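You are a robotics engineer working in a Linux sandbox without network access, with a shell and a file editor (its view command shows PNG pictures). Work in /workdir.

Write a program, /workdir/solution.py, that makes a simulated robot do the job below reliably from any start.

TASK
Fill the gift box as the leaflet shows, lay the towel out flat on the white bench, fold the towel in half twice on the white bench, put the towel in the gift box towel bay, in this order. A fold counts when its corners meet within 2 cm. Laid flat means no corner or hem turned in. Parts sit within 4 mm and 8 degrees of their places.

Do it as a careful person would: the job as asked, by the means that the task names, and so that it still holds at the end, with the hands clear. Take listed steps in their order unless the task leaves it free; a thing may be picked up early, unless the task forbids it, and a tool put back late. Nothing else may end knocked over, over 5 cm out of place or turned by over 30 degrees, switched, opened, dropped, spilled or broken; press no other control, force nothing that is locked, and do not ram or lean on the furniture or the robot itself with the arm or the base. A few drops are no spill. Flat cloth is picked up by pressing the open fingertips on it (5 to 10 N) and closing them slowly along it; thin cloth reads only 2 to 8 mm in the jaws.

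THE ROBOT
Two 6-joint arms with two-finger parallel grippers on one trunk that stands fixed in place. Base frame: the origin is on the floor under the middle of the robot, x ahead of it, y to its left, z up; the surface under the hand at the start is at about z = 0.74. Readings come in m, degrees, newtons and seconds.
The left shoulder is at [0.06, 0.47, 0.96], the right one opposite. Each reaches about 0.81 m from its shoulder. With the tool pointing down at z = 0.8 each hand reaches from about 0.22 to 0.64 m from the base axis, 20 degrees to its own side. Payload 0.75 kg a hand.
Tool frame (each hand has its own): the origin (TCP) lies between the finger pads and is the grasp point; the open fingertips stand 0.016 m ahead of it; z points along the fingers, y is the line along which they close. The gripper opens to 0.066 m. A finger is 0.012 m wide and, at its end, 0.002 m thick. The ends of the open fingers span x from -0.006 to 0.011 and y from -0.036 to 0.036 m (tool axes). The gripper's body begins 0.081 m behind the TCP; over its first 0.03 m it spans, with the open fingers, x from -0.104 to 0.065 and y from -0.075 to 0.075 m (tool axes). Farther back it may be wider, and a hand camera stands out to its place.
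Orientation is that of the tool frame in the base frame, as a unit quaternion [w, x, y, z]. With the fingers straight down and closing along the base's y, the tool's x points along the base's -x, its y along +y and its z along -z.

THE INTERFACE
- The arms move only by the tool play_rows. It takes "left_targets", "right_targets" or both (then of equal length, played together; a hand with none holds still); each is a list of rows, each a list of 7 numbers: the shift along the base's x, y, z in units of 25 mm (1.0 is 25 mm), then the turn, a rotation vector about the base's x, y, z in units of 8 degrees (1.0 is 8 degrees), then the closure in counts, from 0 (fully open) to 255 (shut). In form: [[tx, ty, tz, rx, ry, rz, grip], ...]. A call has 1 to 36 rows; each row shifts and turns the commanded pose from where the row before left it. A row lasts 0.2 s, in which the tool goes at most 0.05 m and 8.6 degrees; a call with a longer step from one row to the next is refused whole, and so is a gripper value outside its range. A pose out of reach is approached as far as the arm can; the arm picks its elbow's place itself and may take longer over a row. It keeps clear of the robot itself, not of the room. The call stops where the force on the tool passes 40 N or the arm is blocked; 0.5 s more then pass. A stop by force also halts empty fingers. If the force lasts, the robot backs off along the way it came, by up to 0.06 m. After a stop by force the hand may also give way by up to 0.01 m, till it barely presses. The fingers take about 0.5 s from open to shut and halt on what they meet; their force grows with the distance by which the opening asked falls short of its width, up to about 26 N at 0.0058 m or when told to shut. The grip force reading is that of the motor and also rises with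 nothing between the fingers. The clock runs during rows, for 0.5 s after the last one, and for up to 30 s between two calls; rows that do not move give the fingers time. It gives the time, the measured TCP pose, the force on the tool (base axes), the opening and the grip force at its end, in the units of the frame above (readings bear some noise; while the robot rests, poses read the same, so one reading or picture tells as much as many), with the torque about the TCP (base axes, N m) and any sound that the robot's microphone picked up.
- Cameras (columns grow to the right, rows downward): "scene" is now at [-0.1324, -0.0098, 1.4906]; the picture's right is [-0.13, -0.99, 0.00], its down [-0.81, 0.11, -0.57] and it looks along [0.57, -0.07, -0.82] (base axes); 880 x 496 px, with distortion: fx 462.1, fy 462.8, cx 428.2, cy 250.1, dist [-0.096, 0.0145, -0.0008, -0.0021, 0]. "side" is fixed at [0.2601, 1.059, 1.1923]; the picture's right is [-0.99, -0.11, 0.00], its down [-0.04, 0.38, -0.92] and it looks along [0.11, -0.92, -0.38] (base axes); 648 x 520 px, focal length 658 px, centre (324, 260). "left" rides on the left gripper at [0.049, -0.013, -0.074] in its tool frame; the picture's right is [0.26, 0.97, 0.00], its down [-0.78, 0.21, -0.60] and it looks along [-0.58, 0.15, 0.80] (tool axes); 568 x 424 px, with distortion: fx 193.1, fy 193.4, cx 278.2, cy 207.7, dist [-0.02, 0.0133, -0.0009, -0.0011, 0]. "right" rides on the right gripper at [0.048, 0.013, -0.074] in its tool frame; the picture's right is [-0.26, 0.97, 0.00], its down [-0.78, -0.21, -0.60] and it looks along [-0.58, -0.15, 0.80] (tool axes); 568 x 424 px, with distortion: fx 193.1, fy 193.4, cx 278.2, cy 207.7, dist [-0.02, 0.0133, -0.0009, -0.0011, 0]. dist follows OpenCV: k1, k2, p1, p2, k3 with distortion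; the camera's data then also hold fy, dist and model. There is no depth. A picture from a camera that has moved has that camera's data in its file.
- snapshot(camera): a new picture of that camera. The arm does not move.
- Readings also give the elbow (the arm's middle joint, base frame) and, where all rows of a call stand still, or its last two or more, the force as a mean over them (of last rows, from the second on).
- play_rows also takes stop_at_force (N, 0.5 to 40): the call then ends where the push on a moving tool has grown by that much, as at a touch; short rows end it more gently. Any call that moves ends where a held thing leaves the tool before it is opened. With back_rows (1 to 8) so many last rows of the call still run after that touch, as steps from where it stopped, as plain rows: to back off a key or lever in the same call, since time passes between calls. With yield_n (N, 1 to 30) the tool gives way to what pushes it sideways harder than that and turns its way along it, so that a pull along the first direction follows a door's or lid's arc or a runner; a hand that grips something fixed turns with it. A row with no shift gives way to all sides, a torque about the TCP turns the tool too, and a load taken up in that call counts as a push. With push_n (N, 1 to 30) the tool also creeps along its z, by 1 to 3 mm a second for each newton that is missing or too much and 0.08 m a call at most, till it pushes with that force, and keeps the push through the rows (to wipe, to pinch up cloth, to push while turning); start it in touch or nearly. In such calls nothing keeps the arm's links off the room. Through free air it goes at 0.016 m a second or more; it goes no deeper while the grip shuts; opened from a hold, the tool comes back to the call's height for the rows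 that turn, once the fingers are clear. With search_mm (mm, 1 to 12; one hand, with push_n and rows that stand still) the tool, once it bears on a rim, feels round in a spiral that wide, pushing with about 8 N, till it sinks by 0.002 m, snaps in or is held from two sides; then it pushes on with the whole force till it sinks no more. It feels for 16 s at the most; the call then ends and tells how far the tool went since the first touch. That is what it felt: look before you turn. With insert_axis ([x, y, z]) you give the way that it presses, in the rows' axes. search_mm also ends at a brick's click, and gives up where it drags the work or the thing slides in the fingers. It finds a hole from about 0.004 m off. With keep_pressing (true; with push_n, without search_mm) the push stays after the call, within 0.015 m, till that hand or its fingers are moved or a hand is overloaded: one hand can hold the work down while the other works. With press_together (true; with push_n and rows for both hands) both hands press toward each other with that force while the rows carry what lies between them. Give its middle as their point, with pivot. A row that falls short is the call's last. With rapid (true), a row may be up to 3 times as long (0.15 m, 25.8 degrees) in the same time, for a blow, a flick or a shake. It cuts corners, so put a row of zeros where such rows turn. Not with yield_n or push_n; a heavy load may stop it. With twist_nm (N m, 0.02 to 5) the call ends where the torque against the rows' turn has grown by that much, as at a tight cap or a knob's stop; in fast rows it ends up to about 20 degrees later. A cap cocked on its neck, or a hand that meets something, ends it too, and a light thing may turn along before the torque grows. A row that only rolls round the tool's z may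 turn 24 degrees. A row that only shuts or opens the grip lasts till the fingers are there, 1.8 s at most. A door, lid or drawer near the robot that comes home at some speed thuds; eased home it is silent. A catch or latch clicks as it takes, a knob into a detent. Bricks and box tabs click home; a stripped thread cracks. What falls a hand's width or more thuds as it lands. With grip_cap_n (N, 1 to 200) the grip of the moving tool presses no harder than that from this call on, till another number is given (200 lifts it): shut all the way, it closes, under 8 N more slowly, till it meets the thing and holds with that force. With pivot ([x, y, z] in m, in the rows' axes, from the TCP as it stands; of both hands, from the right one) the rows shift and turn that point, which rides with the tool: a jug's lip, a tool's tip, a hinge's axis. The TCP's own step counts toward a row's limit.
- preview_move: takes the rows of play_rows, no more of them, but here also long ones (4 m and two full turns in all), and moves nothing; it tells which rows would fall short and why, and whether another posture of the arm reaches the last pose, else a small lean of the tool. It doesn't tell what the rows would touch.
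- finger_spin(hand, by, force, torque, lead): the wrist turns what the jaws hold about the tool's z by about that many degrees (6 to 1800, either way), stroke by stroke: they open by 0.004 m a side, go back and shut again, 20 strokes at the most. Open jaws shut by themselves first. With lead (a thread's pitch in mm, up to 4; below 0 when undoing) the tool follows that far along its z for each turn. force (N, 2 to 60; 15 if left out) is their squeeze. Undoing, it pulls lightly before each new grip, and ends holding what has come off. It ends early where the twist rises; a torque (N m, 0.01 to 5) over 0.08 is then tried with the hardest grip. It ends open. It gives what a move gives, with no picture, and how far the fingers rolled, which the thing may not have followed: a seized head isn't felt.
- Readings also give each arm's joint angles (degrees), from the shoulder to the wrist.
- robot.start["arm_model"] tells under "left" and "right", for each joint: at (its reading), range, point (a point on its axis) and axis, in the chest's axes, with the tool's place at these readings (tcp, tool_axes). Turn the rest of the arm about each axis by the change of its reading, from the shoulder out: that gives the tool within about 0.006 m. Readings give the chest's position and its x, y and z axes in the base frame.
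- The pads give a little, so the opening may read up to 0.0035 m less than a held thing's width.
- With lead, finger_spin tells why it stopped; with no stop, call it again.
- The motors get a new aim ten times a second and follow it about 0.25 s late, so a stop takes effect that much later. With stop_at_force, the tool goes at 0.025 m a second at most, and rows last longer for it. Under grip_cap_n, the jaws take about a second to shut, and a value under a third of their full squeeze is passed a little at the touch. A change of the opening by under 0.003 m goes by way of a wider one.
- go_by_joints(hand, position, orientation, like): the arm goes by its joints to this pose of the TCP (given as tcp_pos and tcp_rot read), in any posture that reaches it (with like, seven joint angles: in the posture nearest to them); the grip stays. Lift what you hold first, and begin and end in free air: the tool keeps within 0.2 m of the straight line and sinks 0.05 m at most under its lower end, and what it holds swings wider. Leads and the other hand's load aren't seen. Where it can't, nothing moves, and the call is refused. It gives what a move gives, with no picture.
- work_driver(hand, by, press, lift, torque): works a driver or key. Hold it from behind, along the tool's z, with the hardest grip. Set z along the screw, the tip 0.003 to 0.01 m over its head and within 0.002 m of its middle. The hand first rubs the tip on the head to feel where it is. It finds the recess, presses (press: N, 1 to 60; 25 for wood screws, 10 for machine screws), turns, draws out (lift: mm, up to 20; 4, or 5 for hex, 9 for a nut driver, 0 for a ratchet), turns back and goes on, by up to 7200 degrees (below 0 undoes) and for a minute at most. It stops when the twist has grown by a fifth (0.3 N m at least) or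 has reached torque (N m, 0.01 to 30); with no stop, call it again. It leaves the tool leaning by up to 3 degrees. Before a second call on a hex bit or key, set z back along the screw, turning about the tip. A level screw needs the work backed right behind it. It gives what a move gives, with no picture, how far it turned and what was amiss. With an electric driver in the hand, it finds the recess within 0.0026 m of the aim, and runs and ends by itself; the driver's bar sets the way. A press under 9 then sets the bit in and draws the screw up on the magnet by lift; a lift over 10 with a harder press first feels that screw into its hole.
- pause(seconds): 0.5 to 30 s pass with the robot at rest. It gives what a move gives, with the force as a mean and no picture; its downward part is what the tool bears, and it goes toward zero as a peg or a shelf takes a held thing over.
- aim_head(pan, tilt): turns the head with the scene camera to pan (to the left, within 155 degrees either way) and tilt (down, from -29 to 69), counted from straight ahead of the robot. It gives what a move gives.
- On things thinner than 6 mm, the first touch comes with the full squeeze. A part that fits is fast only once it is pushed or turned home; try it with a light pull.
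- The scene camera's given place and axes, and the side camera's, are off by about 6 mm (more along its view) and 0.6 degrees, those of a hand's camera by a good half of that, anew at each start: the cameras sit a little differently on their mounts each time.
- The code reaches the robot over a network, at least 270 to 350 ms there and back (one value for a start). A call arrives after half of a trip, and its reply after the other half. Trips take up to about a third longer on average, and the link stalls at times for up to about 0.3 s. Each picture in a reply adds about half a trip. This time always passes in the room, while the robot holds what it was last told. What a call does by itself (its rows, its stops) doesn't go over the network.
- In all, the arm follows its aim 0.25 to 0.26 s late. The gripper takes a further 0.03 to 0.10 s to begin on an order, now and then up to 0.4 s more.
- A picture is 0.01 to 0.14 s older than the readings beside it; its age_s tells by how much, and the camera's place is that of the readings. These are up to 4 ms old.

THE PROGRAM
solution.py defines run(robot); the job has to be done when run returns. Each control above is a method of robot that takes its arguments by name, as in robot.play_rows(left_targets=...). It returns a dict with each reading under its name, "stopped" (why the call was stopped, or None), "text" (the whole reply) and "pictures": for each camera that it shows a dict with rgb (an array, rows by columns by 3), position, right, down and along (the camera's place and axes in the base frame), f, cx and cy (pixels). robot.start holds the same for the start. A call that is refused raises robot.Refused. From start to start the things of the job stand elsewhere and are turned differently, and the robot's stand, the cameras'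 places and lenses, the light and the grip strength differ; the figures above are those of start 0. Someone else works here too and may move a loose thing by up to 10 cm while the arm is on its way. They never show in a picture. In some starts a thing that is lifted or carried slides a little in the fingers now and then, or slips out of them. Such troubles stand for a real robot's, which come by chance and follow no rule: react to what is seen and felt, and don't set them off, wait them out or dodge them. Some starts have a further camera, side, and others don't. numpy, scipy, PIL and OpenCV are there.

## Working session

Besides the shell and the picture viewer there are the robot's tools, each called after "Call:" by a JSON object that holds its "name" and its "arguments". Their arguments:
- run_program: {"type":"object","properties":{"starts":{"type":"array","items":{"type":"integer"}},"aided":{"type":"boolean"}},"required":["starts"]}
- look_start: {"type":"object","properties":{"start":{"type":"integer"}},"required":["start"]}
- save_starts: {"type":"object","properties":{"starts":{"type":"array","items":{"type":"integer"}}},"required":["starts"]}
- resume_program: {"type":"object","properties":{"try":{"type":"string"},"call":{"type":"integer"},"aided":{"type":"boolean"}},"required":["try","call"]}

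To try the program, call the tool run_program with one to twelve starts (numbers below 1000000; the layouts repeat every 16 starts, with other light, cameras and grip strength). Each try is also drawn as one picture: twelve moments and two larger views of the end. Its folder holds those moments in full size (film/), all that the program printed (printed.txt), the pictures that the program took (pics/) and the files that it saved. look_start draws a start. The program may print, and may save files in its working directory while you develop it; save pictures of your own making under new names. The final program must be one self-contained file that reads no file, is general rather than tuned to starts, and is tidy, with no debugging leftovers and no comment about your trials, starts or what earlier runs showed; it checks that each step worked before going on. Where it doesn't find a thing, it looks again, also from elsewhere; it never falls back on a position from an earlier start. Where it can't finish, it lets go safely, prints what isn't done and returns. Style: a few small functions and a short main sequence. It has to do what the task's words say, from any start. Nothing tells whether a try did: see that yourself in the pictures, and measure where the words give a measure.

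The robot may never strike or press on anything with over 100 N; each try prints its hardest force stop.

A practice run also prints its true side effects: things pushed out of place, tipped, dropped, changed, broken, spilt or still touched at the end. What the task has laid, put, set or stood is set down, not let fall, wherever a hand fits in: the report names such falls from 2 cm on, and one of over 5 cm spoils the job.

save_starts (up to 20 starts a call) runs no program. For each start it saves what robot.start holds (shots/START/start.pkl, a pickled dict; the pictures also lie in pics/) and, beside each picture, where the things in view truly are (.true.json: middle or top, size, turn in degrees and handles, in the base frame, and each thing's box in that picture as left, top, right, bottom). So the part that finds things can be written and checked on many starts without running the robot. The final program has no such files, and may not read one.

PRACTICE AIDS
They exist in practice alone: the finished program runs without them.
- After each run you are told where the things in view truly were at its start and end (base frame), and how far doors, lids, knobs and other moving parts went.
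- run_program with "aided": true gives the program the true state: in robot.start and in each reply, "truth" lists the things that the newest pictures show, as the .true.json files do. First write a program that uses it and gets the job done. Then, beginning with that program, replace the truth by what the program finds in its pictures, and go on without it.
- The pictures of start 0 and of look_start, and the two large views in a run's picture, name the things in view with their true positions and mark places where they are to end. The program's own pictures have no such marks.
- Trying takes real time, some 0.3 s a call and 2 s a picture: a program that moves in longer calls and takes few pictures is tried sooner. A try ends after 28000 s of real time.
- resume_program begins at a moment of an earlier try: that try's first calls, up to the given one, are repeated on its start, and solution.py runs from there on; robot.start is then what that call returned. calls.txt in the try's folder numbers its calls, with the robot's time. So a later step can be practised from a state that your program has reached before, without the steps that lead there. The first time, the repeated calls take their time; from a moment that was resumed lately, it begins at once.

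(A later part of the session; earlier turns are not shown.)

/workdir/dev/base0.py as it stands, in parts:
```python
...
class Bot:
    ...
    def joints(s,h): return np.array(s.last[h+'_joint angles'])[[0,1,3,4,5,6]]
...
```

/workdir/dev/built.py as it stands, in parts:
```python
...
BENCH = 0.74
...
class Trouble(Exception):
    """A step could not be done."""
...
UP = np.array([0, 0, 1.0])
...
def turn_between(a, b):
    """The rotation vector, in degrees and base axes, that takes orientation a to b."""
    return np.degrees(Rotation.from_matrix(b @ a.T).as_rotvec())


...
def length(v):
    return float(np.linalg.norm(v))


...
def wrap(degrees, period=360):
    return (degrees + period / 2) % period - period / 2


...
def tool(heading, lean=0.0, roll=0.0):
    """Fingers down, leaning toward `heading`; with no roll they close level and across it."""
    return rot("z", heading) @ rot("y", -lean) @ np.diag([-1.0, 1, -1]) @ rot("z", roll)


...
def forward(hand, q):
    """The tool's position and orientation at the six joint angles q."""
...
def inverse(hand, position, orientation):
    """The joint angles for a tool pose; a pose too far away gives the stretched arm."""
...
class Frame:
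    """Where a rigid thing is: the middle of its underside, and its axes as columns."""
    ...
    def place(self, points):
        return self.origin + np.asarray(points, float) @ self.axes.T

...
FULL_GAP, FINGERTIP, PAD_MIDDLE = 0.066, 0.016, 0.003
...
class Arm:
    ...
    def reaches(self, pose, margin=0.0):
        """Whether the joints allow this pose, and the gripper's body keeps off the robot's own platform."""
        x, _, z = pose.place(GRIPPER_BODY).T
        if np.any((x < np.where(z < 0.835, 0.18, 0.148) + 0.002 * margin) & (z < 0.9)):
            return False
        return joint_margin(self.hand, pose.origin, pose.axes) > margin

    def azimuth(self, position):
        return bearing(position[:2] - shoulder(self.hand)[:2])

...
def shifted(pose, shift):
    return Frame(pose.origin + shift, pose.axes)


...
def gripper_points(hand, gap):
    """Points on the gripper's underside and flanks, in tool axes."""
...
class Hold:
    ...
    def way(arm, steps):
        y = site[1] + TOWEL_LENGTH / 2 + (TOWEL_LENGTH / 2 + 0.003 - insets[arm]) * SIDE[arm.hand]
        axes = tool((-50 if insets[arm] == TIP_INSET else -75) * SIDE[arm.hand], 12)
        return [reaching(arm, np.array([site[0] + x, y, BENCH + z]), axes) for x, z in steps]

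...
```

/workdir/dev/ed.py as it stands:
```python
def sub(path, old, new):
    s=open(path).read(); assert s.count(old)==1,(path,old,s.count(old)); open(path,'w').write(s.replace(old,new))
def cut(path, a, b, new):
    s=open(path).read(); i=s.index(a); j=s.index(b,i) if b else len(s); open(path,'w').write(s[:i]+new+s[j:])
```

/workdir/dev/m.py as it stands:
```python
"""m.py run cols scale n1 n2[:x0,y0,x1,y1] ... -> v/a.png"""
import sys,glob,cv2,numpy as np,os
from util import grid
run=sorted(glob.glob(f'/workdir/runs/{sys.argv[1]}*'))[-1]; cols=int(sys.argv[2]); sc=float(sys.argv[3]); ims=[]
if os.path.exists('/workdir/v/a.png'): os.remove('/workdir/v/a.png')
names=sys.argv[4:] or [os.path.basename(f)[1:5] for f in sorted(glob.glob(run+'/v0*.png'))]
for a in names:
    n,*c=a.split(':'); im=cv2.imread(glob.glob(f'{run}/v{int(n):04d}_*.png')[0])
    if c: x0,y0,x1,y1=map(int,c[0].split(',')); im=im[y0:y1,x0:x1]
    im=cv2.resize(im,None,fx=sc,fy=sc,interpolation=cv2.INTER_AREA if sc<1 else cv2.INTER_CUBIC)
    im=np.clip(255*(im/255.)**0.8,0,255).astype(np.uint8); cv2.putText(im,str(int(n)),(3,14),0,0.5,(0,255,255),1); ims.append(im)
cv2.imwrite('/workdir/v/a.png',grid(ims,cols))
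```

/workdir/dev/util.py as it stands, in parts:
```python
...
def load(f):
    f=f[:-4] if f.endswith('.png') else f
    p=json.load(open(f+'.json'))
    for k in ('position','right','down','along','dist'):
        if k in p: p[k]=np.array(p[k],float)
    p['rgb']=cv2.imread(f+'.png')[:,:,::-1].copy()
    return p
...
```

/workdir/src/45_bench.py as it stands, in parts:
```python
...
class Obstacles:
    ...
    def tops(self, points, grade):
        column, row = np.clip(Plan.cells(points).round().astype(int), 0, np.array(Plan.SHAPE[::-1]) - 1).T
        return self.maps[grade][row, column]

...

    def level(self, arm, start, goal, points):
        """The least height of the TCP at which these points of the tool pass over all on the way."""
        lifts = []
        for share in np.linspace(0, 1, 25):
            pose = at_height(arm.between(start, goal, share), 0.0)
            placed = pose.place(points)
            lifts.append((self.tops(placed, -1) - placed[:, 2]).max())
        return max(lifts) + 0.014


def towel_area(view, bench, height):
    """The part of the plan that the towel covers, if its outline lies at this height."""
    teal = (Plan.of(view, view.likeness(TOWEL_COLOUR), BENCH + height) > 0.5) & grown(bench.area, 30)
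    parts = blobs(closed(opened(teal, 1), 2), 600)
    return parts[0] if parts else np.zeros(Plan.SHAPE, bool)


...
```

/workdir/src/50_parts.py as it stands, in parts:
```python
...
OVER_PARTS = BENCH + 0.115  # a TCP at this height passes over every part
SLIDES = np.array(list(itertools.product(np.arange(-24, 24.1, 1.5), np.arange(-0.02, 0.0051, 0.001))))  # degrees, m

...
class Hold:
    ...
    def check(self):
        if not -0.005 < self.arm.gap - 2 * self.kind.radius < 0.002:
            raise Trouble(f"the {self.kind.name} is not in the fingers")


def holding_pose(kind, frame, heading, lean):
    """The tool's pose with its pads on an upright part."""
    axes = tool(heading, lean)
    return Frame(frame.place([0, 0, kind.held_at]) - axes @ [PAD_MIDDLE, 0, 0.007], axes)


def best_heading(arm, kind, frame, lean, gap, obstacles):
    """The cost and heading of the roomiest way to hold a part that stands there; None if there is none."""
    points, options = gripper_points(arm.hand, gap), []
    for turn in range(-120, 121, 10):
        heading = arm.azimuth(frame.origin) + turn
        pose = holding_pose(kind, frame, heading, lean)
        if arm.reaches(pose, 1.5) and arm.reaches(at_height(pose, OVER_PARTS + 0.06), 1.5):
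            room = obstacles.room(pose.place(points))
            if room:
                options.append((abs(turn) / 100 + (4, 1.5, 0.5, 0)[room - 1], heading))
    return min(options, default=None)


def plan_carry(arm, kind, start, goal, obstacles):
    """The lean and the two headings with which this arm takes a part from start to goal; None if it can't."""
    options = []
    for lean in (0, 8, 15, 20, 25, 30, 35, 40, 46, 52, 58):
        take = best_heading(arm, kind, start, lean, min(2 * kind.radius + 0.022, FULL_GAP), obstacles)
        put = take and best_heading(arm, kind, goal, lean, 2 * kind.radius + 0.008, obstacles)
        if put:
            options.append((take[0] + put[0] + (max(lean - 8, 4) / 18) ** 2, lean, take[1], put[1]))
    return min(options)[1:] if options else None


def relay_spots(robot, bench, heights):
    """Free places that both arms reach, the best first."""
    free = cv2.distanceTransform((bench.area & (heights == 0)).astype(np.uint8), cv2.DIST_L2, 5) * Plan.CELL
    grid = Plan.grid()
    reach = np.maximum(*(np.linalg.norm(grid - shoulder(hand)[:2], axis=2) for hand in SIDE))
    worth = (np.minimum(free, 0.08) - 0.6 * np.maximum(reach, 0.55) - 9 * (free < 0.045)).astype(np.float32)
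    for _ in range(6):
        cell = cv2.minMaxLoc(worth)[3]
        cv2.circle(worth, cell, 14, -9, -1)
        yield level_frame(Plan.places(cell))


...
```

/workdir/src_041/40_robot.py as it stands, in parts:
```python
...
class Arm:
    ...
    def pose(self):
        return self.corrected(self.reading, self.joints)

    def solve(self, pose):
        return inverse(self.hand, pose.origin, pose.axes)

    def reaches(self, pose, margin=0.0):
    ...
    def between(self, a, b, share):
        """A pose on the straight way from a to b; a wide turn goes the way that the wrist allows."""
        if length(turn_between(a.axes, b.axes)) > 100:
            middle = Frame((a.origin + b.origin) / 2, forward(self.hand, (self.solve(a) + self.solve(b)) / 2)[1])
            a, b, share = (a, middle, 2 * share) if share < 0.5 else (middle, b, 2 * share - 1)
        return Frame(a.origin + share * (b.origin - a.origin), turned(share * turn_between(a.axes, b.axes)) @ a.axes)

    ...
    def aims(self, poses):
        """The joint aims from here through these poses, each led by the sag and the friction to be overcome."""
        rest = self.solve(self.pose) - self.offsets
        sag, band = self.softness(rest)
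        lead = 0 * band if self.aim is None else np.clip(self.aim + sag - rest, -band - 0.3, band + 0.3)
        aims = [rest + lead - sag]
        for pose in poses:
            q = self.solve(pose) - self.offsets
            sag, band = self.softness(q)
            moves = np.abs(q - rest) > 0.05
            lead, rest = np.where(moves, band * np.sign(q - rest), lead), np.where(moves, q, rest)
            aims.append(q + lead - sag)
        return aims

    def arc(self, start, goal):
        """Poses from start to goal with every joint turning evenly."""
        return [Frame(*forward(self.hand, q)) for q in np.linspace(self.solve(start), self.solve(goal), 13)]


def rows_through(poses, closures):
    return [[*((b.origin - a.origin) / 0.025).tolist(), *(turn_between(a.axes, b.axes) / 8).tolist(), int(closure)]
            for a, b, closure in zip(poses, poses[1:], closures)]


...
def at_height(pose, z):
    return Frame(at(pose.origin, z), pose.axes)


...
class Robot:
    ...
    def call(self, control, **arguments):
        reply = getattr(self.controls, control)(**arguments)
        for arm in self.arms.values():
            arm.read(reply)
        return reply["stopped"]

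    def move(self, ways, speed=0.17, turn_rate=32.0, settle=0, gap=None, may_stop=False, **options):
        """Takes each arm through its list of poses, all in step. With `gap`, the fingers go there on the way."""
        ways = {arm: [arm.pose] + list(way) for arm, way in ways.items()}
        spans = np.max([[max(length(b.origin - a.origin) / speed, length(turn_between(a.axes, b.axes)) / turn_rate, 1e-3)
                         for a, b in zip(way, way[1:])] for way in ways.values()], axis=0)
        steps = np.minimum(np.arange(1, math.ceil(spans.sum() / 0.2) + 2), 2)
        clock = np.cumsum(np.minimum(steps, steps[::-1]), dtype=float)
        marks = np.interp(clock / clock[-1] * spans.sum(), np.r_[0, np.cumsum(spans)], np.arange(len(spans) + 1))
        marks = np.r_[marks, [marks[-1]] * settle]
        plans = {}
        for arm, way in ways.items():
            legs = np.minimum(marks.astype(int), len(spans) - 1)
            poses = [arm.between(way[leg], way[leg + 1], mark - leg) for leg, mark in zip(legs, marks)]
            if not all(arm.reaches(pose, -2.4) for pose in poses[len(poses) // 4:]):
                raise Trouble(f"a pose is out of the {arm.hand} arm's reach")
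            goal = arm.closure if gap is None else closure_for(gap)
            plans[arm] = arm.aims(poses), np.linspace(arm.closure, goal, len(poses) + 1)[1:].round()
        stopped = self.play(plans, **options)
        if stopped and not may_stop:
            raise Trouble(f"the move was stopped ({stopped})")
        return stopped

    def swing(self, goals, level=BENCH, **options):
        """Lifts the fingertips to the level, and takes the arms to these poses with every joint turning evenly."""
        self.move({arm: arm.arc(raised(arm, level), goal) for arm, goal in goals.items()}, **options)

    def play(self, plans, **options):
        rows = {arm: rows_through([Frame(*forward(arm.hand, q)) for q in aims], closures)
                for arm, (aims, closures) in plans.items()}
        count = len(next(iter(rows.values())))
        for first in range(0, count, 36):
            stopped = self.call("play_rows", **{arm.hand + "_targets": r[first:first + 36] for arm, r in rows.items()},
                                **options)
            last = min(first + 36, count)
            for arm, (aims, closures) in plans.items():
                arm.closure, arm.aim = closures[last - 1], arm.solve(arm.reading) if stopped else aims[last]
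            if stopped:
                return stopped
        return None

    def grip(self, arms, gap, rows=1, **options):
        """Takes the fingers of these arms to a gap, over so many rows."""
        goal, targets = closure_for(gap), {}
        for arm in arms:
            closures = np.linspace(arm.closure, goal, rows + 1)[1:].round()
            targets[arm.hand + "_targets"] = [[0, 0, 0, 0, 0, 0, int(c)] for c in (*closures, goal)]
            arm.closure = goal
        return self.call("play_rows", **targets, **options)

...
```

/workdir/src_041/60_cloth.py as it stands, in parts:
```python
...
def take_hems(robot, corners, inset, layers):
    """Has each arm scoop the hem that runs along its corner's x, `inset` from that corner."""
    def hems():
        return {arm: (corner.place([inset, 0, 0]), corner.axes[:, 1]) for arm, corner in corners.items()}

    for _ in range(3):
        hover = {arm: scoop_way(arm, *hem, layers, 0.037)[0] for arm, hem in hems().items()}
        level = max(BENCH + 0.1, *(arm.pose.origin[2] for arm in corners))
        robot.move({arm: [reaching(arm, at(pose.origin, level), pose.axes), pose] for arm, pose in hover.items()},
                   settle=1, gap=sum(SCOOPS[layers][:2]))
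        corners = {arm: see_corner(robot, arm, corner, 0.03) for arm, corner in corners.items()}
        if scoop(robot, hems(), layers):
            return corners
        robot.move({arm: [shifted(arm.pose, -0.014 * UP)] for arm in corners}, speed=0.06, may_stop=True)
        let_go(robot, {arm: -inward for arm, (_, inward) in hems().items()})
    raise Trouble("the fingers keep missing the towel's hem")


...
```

```bash
cd /workdir; cat > dev/st1.py <<'E'
import re,sys,glob
for f in sorted(glob.glob(f'/workdir/runs/{sys.argv[1]}*/printed.txt')):
    out=[];cur=None;prev=''
    for l in open(f):
        m=re.match(r'([a-z ]+) \((\d+), ',l)
        if m: cur=dict(n=m[1][:6],lean=m[2],tr=[],looks=0,sl=0); out.append(cur)
        if cur is None: continue
        if l.startswith('  held'):
            cur['looks']+=1; cur['sl']+='SLID' in l; t=re.search(r'array\(\[(.*?)\]\), (\d+)',l); last=t and ([round(float(x)) for x in t[1].split(',')][:2],int(t[2]))
        if l.startswith('  step') and not prev.startswith('  step'): cur['tr'].append(last)
        if l.startswith('  packed'): cur['ok']=l.split()[-12:]
        if l.startswith('STEP'): break
        prev=l
    print(f.split('/')[-2])
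    for c in out: print('  ',c['n'],'lean',c['lean'],'looks',c['looks'],'slid',c['sl'],'OK' if 'ok' in c else '--',' '.join(f'{a[0]},{a[1]}/{b}°' for a,b in c['tr']))
E
python3 dev/st1.py 042
```

```text
042_start13
   body w lean 35 looks 3 slid 0 OK 2,0/0°
   shampo lean 0 looks 2 slid 0 OK 1,-1/1°
   bath o lean 35 looks 5 slid 1 OK 1,-2/2°
   lotion lean 0 looks 0 slid 0 -- 
   lotion lean 0 looks 0 slid 0 -- 
042_start14
   body w lean 15 looks 3 slid 0 OK 0,0/1°
   shampo lean 25 looks 2 slid 0 OK -1,-2/2°
   bath o lean 0 looks 5 slid 0 OK -1,-1/2° -1,0/2°
   lotion lean 8 looks 2 slid 0 OK 0,-1/1°
   candle lean 52 looks 7 slid 0 OK -2,3/1° -1,0/1°
   hand c lean 8 looks 2 slid 0 OK 0,-1/0°
   bath s lean 8 looks 6 slid 0 OK 1,-1/1° 1,-1/0°
042_start15
   body w lean 30 looks 42 slid 3 OK -13,2/6° -8,3/5° -7,-4/4° -1,4/3° -3,3/3° -5,7/3°
   shampo lean 0 looks 8 slid 0 OK 2,2/3° 0,2/3° -1,1/4°
   bath o lean 0 looks 3 slid 0 OK 1,0/1°
   lotion lean 0 looks 2 slid 0 OK 0,-1/1°
   candle lean 30 looks 3 slid 0 OK 1,1/1°
   hand c lean 20 looks 12 slid 1 OK 4,0/0° 4,1/0° 4,0/2° 6,1/1° 3,-1/1°
   bath s lean 0 looks 2 slid 0 OK -3,2/0°
042_start19
   body w lean 40 looks 16 slid 3 -- 5,-1/1° 6,-1/4° 3,-2/2° 8,-1/5° 5,-3/0° 6,0/4°
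   body w lean 0 looks 0 slid 0 -- 
   body w lean 0 looks 0 slid 0 -- 
   body w lean 0 looks 0 slid 0 -- 
   body w lean 0 looks 0 slid 0 -- 
042_start21
   body w lean 8 looks 2 slid 0 OK 0,2/2°
   shampo lean 8 looks 3 slid 1 OK -1,1/5°
   bath o lean 52 looks 4 slid 1 OK -2,0/1° -4,1/3°
   lotion lean 30 looks 0 slid 0 -- 
   lotion lean 30 looks 3 slid 0 OK 0,0/1°
   candle lean 8 looks 2 slid 1 OK -1,1/5°
   hand c lean 0 looks 8 slid 0 OK 1,0/1° 2,0/1° 4,-2/1° 0,0/1°
   bath s lean 20 looks 7 slid 0 OK -2,-1/2°
042_start26
   body w lean 25 looks 2 slid 0 OK 1,0/1°
   shampo lean 0 looks 2 slid 0 OK 0,1/1°
   bath o lean 15 looks 3 slid 0 OK 0,1/2°
   lotion lean 0 looks 3 slid 0 OK 0,0/1°
   candle lean 8 looks 2 slid 0 OK 2,0/1°
   hand c lean 25 looks 2 slid 0 OK 0,0/2°
   bath s lean 0 looks 2 slid 0 OK 1,-3/0°
```

```bash
cd /workdir; awk '/checkpoint cal/{f=1} /checkpoint p1/{f=0} f' runs/042_start15/printed.txt | grep -v "^   \[\|box" | cut -c1-110 | head -64; cd dev; python3 m.py 042_start15 3 0.8 $(ls ../runs/042_start15/ | grep "_right" | sed 's/v0*//;s/_.*//' | awk '$1>22' | head -6)
```

```text
== checkpoint cal call 21 t=46.9 real=75
body wash bottle (30, 63.65934367894266, 26.62657654302409)
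  located body wash bottle [ 0.181 -1.309  0.294] 0.78 0.8
  located body wash bottle [0.03  0.37  0.724] 0.73 0.72
  traced 58 ('truth', array([  -6.7, -446.2,   -5. ]), 0)
  held [ 1.5   -0.005] 0.83 0.61 SLID ('truth', array([-0.5, -4.4, 30. ]), 1)
  off [-0.517 -4.384 30.955]
    came [-1.432  5.496  0.   ]
    came [-4.147  0.588  0.   ]
    came [-1.163  2.251  0.   ]
  held [0. 0.] 0.86 0.86  ('truth', array([ 0.1,  1.6, 28. ]), 2)
  off [-0.632  2.105 28.635]
    came [-0.083 -3.535  0.   ]
    came [ 0.876 -1.575  0.   ]
    came [-2.771  1.956  0.   ]
  held [-1.5  0. ] 0.87 0.87  ('truth', array([-2.7,  3.9, 32. ]), 4)
  off [-4.419  4.525 33.145]
    came [-1.489  6.213  0.   ]
    came [  2.453 -10.295   0.   ]
    came [ 0.044 -6.667  0.   ]
  held [0. 0.] 0.8 0.8  ('truth', array([ 2.2, -7.7, 36. ]), 4)
  off [ 0.221 -6.937 36.322]
    came [-5.736 -3.077  0.   ]
    came [-1.551  0.365  0.   ]
    came [-0.337  1.096  0.   ]
  held [0. 0.] 0.87 0.87  ('truth', array([ 0.2,  2.6, 28. ]), 4)
  off [-1.911  3.673 28.837]
    came [ 6.756 -5.19   0.   ]
    came [-10.416   3.431   0.   ]
    came [-9.111 -3.213  0.   ]
  held [0. 0.] 0.87 0.87  ('truth', array([-4.4, -3. , 37. ]), 6)
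  off [-7.901 -3.118 38.389]
    came [-9.799 -0.549  0.   ]
    came [-12.82   13.859   0.   ]
    came [-17.741   1.887   0.   ]
  held [0. 0.] 0.87 0.87  ('truth', array([-12.9,   1.9,  37. ]), 6)
  off [-17.678   2.121  38.216]
    came [-17.249   1.779   0.   ]
    came [-17.249   1.779   0.   ]
    came [-17.146   1.583   0.   ]
  step 20.0 [-32.25  -23.756  35.69 ] [2.6 1.7 4.3]
  held [-1.5  0. ] 0.82 0.82  ('truth', array([-27.5, -21.7,  39. ]), 13)
  off [-35.543 -24.489  40.453]
    came [-0.013 -5.956  0.   ]
    came [ 1.843 -0.857  0.   ]
    came [ 2.096 -0.888  0.   ]
  held [ 0.    -0.003] 0.81 0.77  ('truth', array([ 2.9, -0.7, 17. ]), 2)
  off [ 2.806 -0.445 20.724]
    came [-0.184 -4.951  0.   ]
    came [  0.342 -13.293   0.   ]
    came [  0.398 -16.244   0.   ]
  held [ 0.    -0.003] 0.85 0.76 SLID ('truth', array([  0.4, -14.5,  20. ]), 4)
  off [ -0.437 -16.582  21.553]
    came [-16.895   6.821   0.   ]
    came [-18.888   1.188   0.   ]
    came [-9.329  2.054  0.   ]
  held [-1.5   -0.001] 0.88 0.88  ('truth', array([-5. ,  1.1, 28. ]), 5)
  off [-7.648  1.834 29.258]
    came [-7.383  1.884  0.   ]
    came [-9.051  4.228  0.   ]
    came [-8.658  3.617  0.   ]
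  held [-1.5  0. ] 0.88 0.88  ('truth', array([-5.7,  3.2, 29. ]), 5)
  off [-8.465  3.689 29.661]
    came [-7.778  1.913  0.   ]
```

View /workdir/v/a.png

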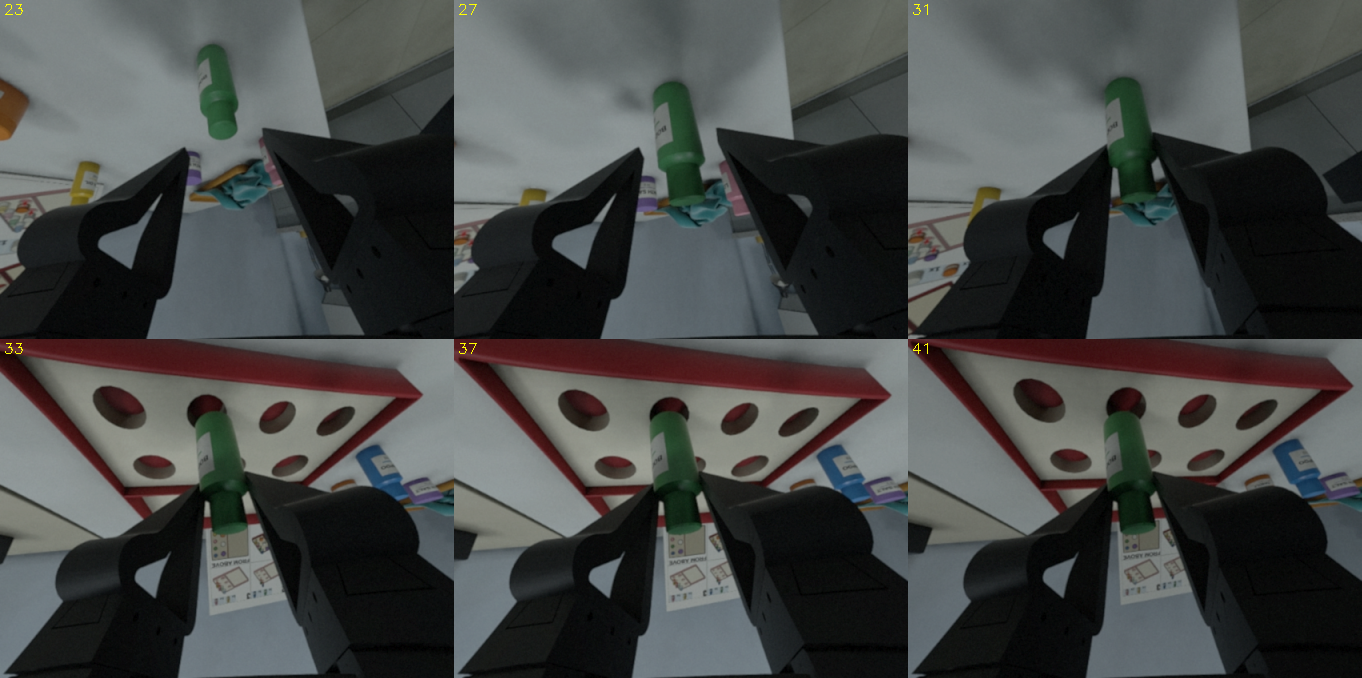

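```bash
cd /workdir/dev; python3 - <<'E'
import pickle,numpy as np
for run,a0,a1 in (('042_start15',32,44),('042_start13',124,131)):
  L=pickle.load(open(f'../runs/{run}/log.pkl','rb'))
  for n,name,a,o in L:
    if a0<=n<=a1 and 'right_targets' in a:
        print(n,len(a['right_targets']),o['right_tcp_pos'],o['right_joint angles'],o['right_force'],o['right_finger_gap'], [l for l in o['text'].splitlines() if 'sound' in l or 'thud' in l or 'heard' in l])
E
ls ../runs/042_start13/v01[23]*; python3 m.py 042_start13 3 0.9 113 127 130:500,200,800,400; grep -n "12[5-9]\b" ../runs/042_start13/calls.txt | head
```

```text
32 22 [0.4075, -0.2898, 0.8448] [27.6, 7.6, 0.0, 135.5, -5.8, 2.8, 7.4] [0.6, 2.6, 4.4] 0.0286 []
34 4 [0.4088, -0.3004, 0.8367] [25.9, 8.5, 0.0, 137.1, -3.6, -0.8, 4.0] [1.8, 2.1, 4.6] 0.0286 []
35 5 [0.4098, -0.2955, 0.8477] [26.5, 6.9, 0.0, 136.7, -6.3, 0.3, 7.7] [0.7, 0.6, 3.6] 0.0286 []
36 4 [0.4074, -0.2961, 0.8437] [26.7, 7.3, 0.0, 136.7, -10.1, 0.8, 11.2] [0.2, -0.3, 4.1] 0.0286 []
38 4 [0.4058, -0.2917, 0.8428] [27.2, 7.6, 0.0, 137.2, -9.8, -0.8, 11.9] [1.0, 2.1, 4.1] 0.0286 []
39 4 [0.4054, -0.2937, 0.843] [27.0, 7.4, 0.0, 137.2, -9.3, -0.3, 11.3] [8.4, 3.3, -6.6] 0.0286 []
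40 4 [0.4083, -0.2968, 0.8478] [26.4, 6.7, 0.0, 137.4, -7.6, -0.6, 8.0] [-0.8, 0.3, 2.9] 0.0286 []
42 4 [0.4065, -0.2986, 0.8463] [26.3, 6.6, 0.0, 137.4, -7.1, 0.1, 8.1] [3.5, 0.5, -7.1] 0.0286 []
43 4 [0.3999, -0.2838, 0.8475] [28.6, 6.5, 0.0, 138.0, -8.3, -1.3, 10.9] [1.4, 1.4, 4.0] 0.0286 []
44 4 [0.4019, -0.2859, 0.852] [28.3, 5.8, 0.0, 137.6, -12.0, -0.2, 13.5] [1.7, -1.1, -6.3] 0.0286 []
124 2 [0.2891, 0.0024, 0.8002] [64.8, 47.1, 0.0, 66.7, -1.8, 69.1, -0.8] [0.0, 1.5, -5.6] 0.0514 []
125 2 [0.2888, 0.0015, 0.8009] [64.8, 47.1, 0.0, 66.6, -1.8, 69.4, -0.8] [-0.3, 0.0, -5.1] 0.0514 []
126 4 [0.2901, 0.0028, 0.8013] [64.7, 47.0, 0.0, 66.6, -1.9, 69.1, -0.8] [3.0, 7.4, 0.6] 0.0286 []
128 25 [0.3586, -0.403, 0.8374] [13.4, 8.3, 0.0, 126.5, -1.4, 47.9, 48.2] [1.3, -0.3, 3.5] 0.0197 []
129 2 [0.3588, -0.4017, 0.8369] [13.4, 8.4, 0.0, 126.6, -1.0, 47.5, 47.7] [0.4, 1.8, 4.5] 0.0397 []
130 11 [0.2253, -0.6602, 1.0227] [-47.3, -17.9, 0.0, 115.9, -2.2, 84.7, -18.0] [0.5, -0.2, -5.6] 0.0397 []
../runs/042_start13/v0123_right.png
../runs/042_start13/v0127_right.png
../runs/042_start13/v0131_scene.png
../runs/042_start13/v0132_scene.png
../runs/042_start13/v0133_scene.png
../runs/042_start13/v0134_scene.png
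63:63 125.3 s play_rows
64:64 126.6 s play_rows
65:65 127.8 s play_rows
66:66 129.4 s play_rows
125:125 215.5 s play_rows
126:126 217.4 s play_rows
127:127 217.8 s snapshot
128:128 223.8 s play_rows
129:129 225.4 s play_rowsTraceback (most recent call last):
  File "/workdir/dev/m.py", line 8, in <module>
    n,*c=a.split(':'); im=cv2.imread(glob.glob(f'{run}/v{int(n):04d}_*.png')[0])
                                     ~~~~~~~~~~~~~~~~~~~~~~~~~~~~~~~~~~~~~~~^^^
IndexError: list index out of range
```

View /workdir/v/a.png

```text
The path /workdir/v/a.png does not exist. Please provide a valid path.
```

```bash
cd /workdir; PYTHONPATH=dev python3 - <<'E'
from ed import *
P='src/40_robot.py'
sub(P,'''    def solve(self, pose):
        return inverse(self.hand, pose.origin, pose.axes)
''','''    def solve(self, pose, twist=0.0):
        """The joint angles for a pose; of the wrist's two postures, the one whose twist is nearer to the given one."""
        q = inverse(self.hand, pose.origin, pose.axes)
        flipped = np.r_[q[:3], wrap(q[3] + 180), -q[4], wrap(q[5] + 180)]
        return min(q, flipped, key=lambda angles: abs(angles[3] - twist))

    def bend(self, pose):
        """By how many degrees the wrist is bent downward. When it is nearly straight, the arm follows badly."""
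        q = self.solve(pose)
        return q[4] * math.cos(math.radians(q[3]))
''')
sub(P,'''        rest = self.solve(self.pose) - self.offsets
''','''        twist = self.joints[3]
        rest = self.solve(self.pose, twist) - self.offsets
''')
sub(P,'''            q = self.solve(pose) - self.offsets
            sag, band''','''            q = self.solve(pose, twist) - self.offsets
            twist = q[3] if abs(q[4]) > 4 else twist
            sag, band''')
sub(P,'''            aims.append(q + lead - sag)
        return aims''','''            aims.append(q + lead - sag)
        if abs(twist) > max(155, abs(self.joints[3])):
            raise Trouble(f"the {self.hand} wrist would wind up")
        return aims''')
sub(P,'''        return [Frame(*forward(self.hand, q)) for q in np.linspace(self.solve(start), self.solve(goal), 13)]
''','''        first = self.solve(start, self.joints[3])
        return [Frame(*forward(self.hand, q)) for q in np.linspace(first, self.solve(goal), 13)]
''')
sub(P,'''            raise Trouble(f"the move was stopped ({stopped})")
        return stopped
''','''            raise Trouble(f"the move was stopped ({stopped})")
        print("  FAR", [round(length(arm.pose.origin - way[-1].origin), 3) for arm, way in ways.items()], self.controls.n) if max(length(arm.pose.origin - way[-1].origin) for arm, way in ways.items()) > 0.012 else 0  # DEBUG
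        if not may_stop and any(length(arm.pose.origin - way[-1].origin) > 0.035 for arm, way in ways.items()):
            raise Trouble("an arm did not get where it was sent")
''')
cut(P,'    def play(self','    def grip(self','''    def play(self, plans, **options):
        """Plays each arm's joint aims and closures, with overlong rows split; returns why it stopped, if it did."""
        rows = {arm: np.array(rows_through([Frame(*forward(arm.hand, q)) for q in aims], closures))
                for arm, (aims, closures) in plans.items()}
        sizes = [np.linalg.norm(table[:, :6].reshape(-1, 2, 3), axis=2) / (1.95, 1.05) for table in rows.values()]
        pieces = np.max(sizes, axis=(0, 2)).astype(int) + 1
        rows = {arm: [[*(row[:6] / count).tolist(), int(row[6])] for row, count in zip(table, pieces) for _ in range(count)]
                for arm, table in rows.items()}
        for first in range(0, pieces.sum(), 36):
            batch = {arm: table[first:first + 36] for arm, table in rows.items()}
            stopped = self.call("play_rows", **{arm.hand + "_targets": table for arm, table in batch.items()}, **options)
            for arm, table in batch.items():
                arm.closure, arm.aim = table[-1][6], arm.joints if stopped else plans[arm][0][-1]
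            if stopped:
                return stopped
        return None

''')
sub('src/60_cloth.py','''        level = max(BENCH + 0.1, *(arm.pose.origin[2] for arm in corners))
''','''        level = np.clip(max(arm.pose.origin[2] for arm in corners), BENCH + 0.1, BENCH + 0.18)
''')
P='src/45_bench.py'
cut(P,'    def level(self','def towel_area','''    def way_over(self, arm, goal, points):
        """Poses in small steps from here to over the goal, at which these points of the tool pass just clear of all."""
        start = arm.pose
        count = max(length((goal.origin - start.origin)[:2]) / 0.01, length(turn_between(start.axes, goal.axes)) / 4)
        poses = [at_height(arm.between(start, goal, share), 0.0) for share in np.linspace(0, 1, int(count) + 2)]
        lifts = np.array([(self.tops(placed, -1) - placed[:, 2]).max() for placed in (pose.place(points) for pose in poses)])
        slopes = 0.01 * np.abs(np.subtract.outer(range(len(poses)), range(len(poses))))
        return [at_height(pose, z + 0.02) for pose, z in zip(poses, (lifts - slopes).max(1))]


''')
E
grep -n "= robot.move\|if robot.move\|return robot.move" src/*; sed -n '/^def holding_pose/,/^def locate_part/p' src/50_parts.py | wc -l
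```

```text
43
```

```bash
cd /workdir; grep -h "located" runs/04[12]_*/printed.txt | awk '{print $(NF-1), $NF}' | sort -n | head -24 | tr '\n' ';'; echo; PYTHONPATH=dev python3 - <<'E'
from ed import *
P='src/50_parts.py'
sub(P,'np.arange(-0.02, 0.0051, 0.001)','np.arange(-0.036, 0.0051, 0.001)')
sub(P,'''        if not -0.005 < self.arm.gap - 2 * self.kind.radius < 0.002:
''','''        if not 2 * self.kind.sections[-1][0] - 0.005 < self.arm.gap < 2 * self.kind.radius + 0.002:
''')
cut(P,'def holding_pose(','def relay_spots(','''def holding_pose(kind, frame, heading, lean):
    """The tool's pose with its pads on a part; heading and lean count in the part's axes."""
    axes = frame.axes @ tool(heading - frame.heading * upright(frame), lean)
    return Frame(frame.place([0, 0, kind.held_at]) - axes @ [PAD_MIDDLE, 0, 0.007], axes)


def best_grip(arm, kind, frame, lean, gap, obstacles):
    """The cost and the pose of the roomiest way to hold a part at this frame; None if there is none."""
    points, options = gripper_points(arm.hand, gap), []
    for heading in arm.azimuth(frame.origin) + np.arange(-180, 180, 10):
        pose = holding_pose(kind, frame, heading, lean)
        if arm.reaches(pose, 1.5) and arm.bend(pose) > 12 and arm.reaches(at_height(pose, OVER_PARTS + 0.06), 1.5):
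            room = obstacles.room(pose.place(points))
            if room:
                options.append((abs(arm.solve(pose)[5]) / 100 + (4, 1.5, 0.5, 0)[room - 1], pose))
    return min(options, key=lambda option: option[0], default=None)


def plan_carry(arm, kind, start, goal, obstacles, leans):
    """The tool's poses with which this arm takes a part at the start and puts it at the goal; None if it can't."""
    options = []
    for lean in leans:
        take = best_grip(arm, kind, start, lean, min(2 * kind.radius + 0.022, FULL_GAP), obstacles)
        put = take and best_grip(arm, kind, goal, lean, 2 * kind.radius + 0.008, obstacles)
        if put:
            way = [shifted(arm.between(take[1], put[1], share), 0.04 * UP) for share in np.linspace(0, 1, 12)]
            if all(arm.reaches(pose) and arm.bend(pose) > 8 for pose in way):
                options.append((take[0] + put[0] + (max(abs(lean) - 8, 4) / 18) ** 2, take[1], put[1]))
    return min(options, key=lambda option: option[0])[1:] if options else None


''')
E
```

```text
0.0 0.0;0.02 0.0;0.1 0.33;0.17 0.27;0.26 0.29;0.31 0.43;0.32 0.34;0.35 0.41;0.4 0.39;0.4 0.42;0.43 0.68;0.51 0.64;0.51 0.65;0.53 0.81;0.56 0.73;0.57 0.63;0.59 0.66;0.59 0.7;0.59 0.81;0.6 0.59;0.6 0.69;0.6 0.71;0.6 0.71;0.6 0.76;
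```

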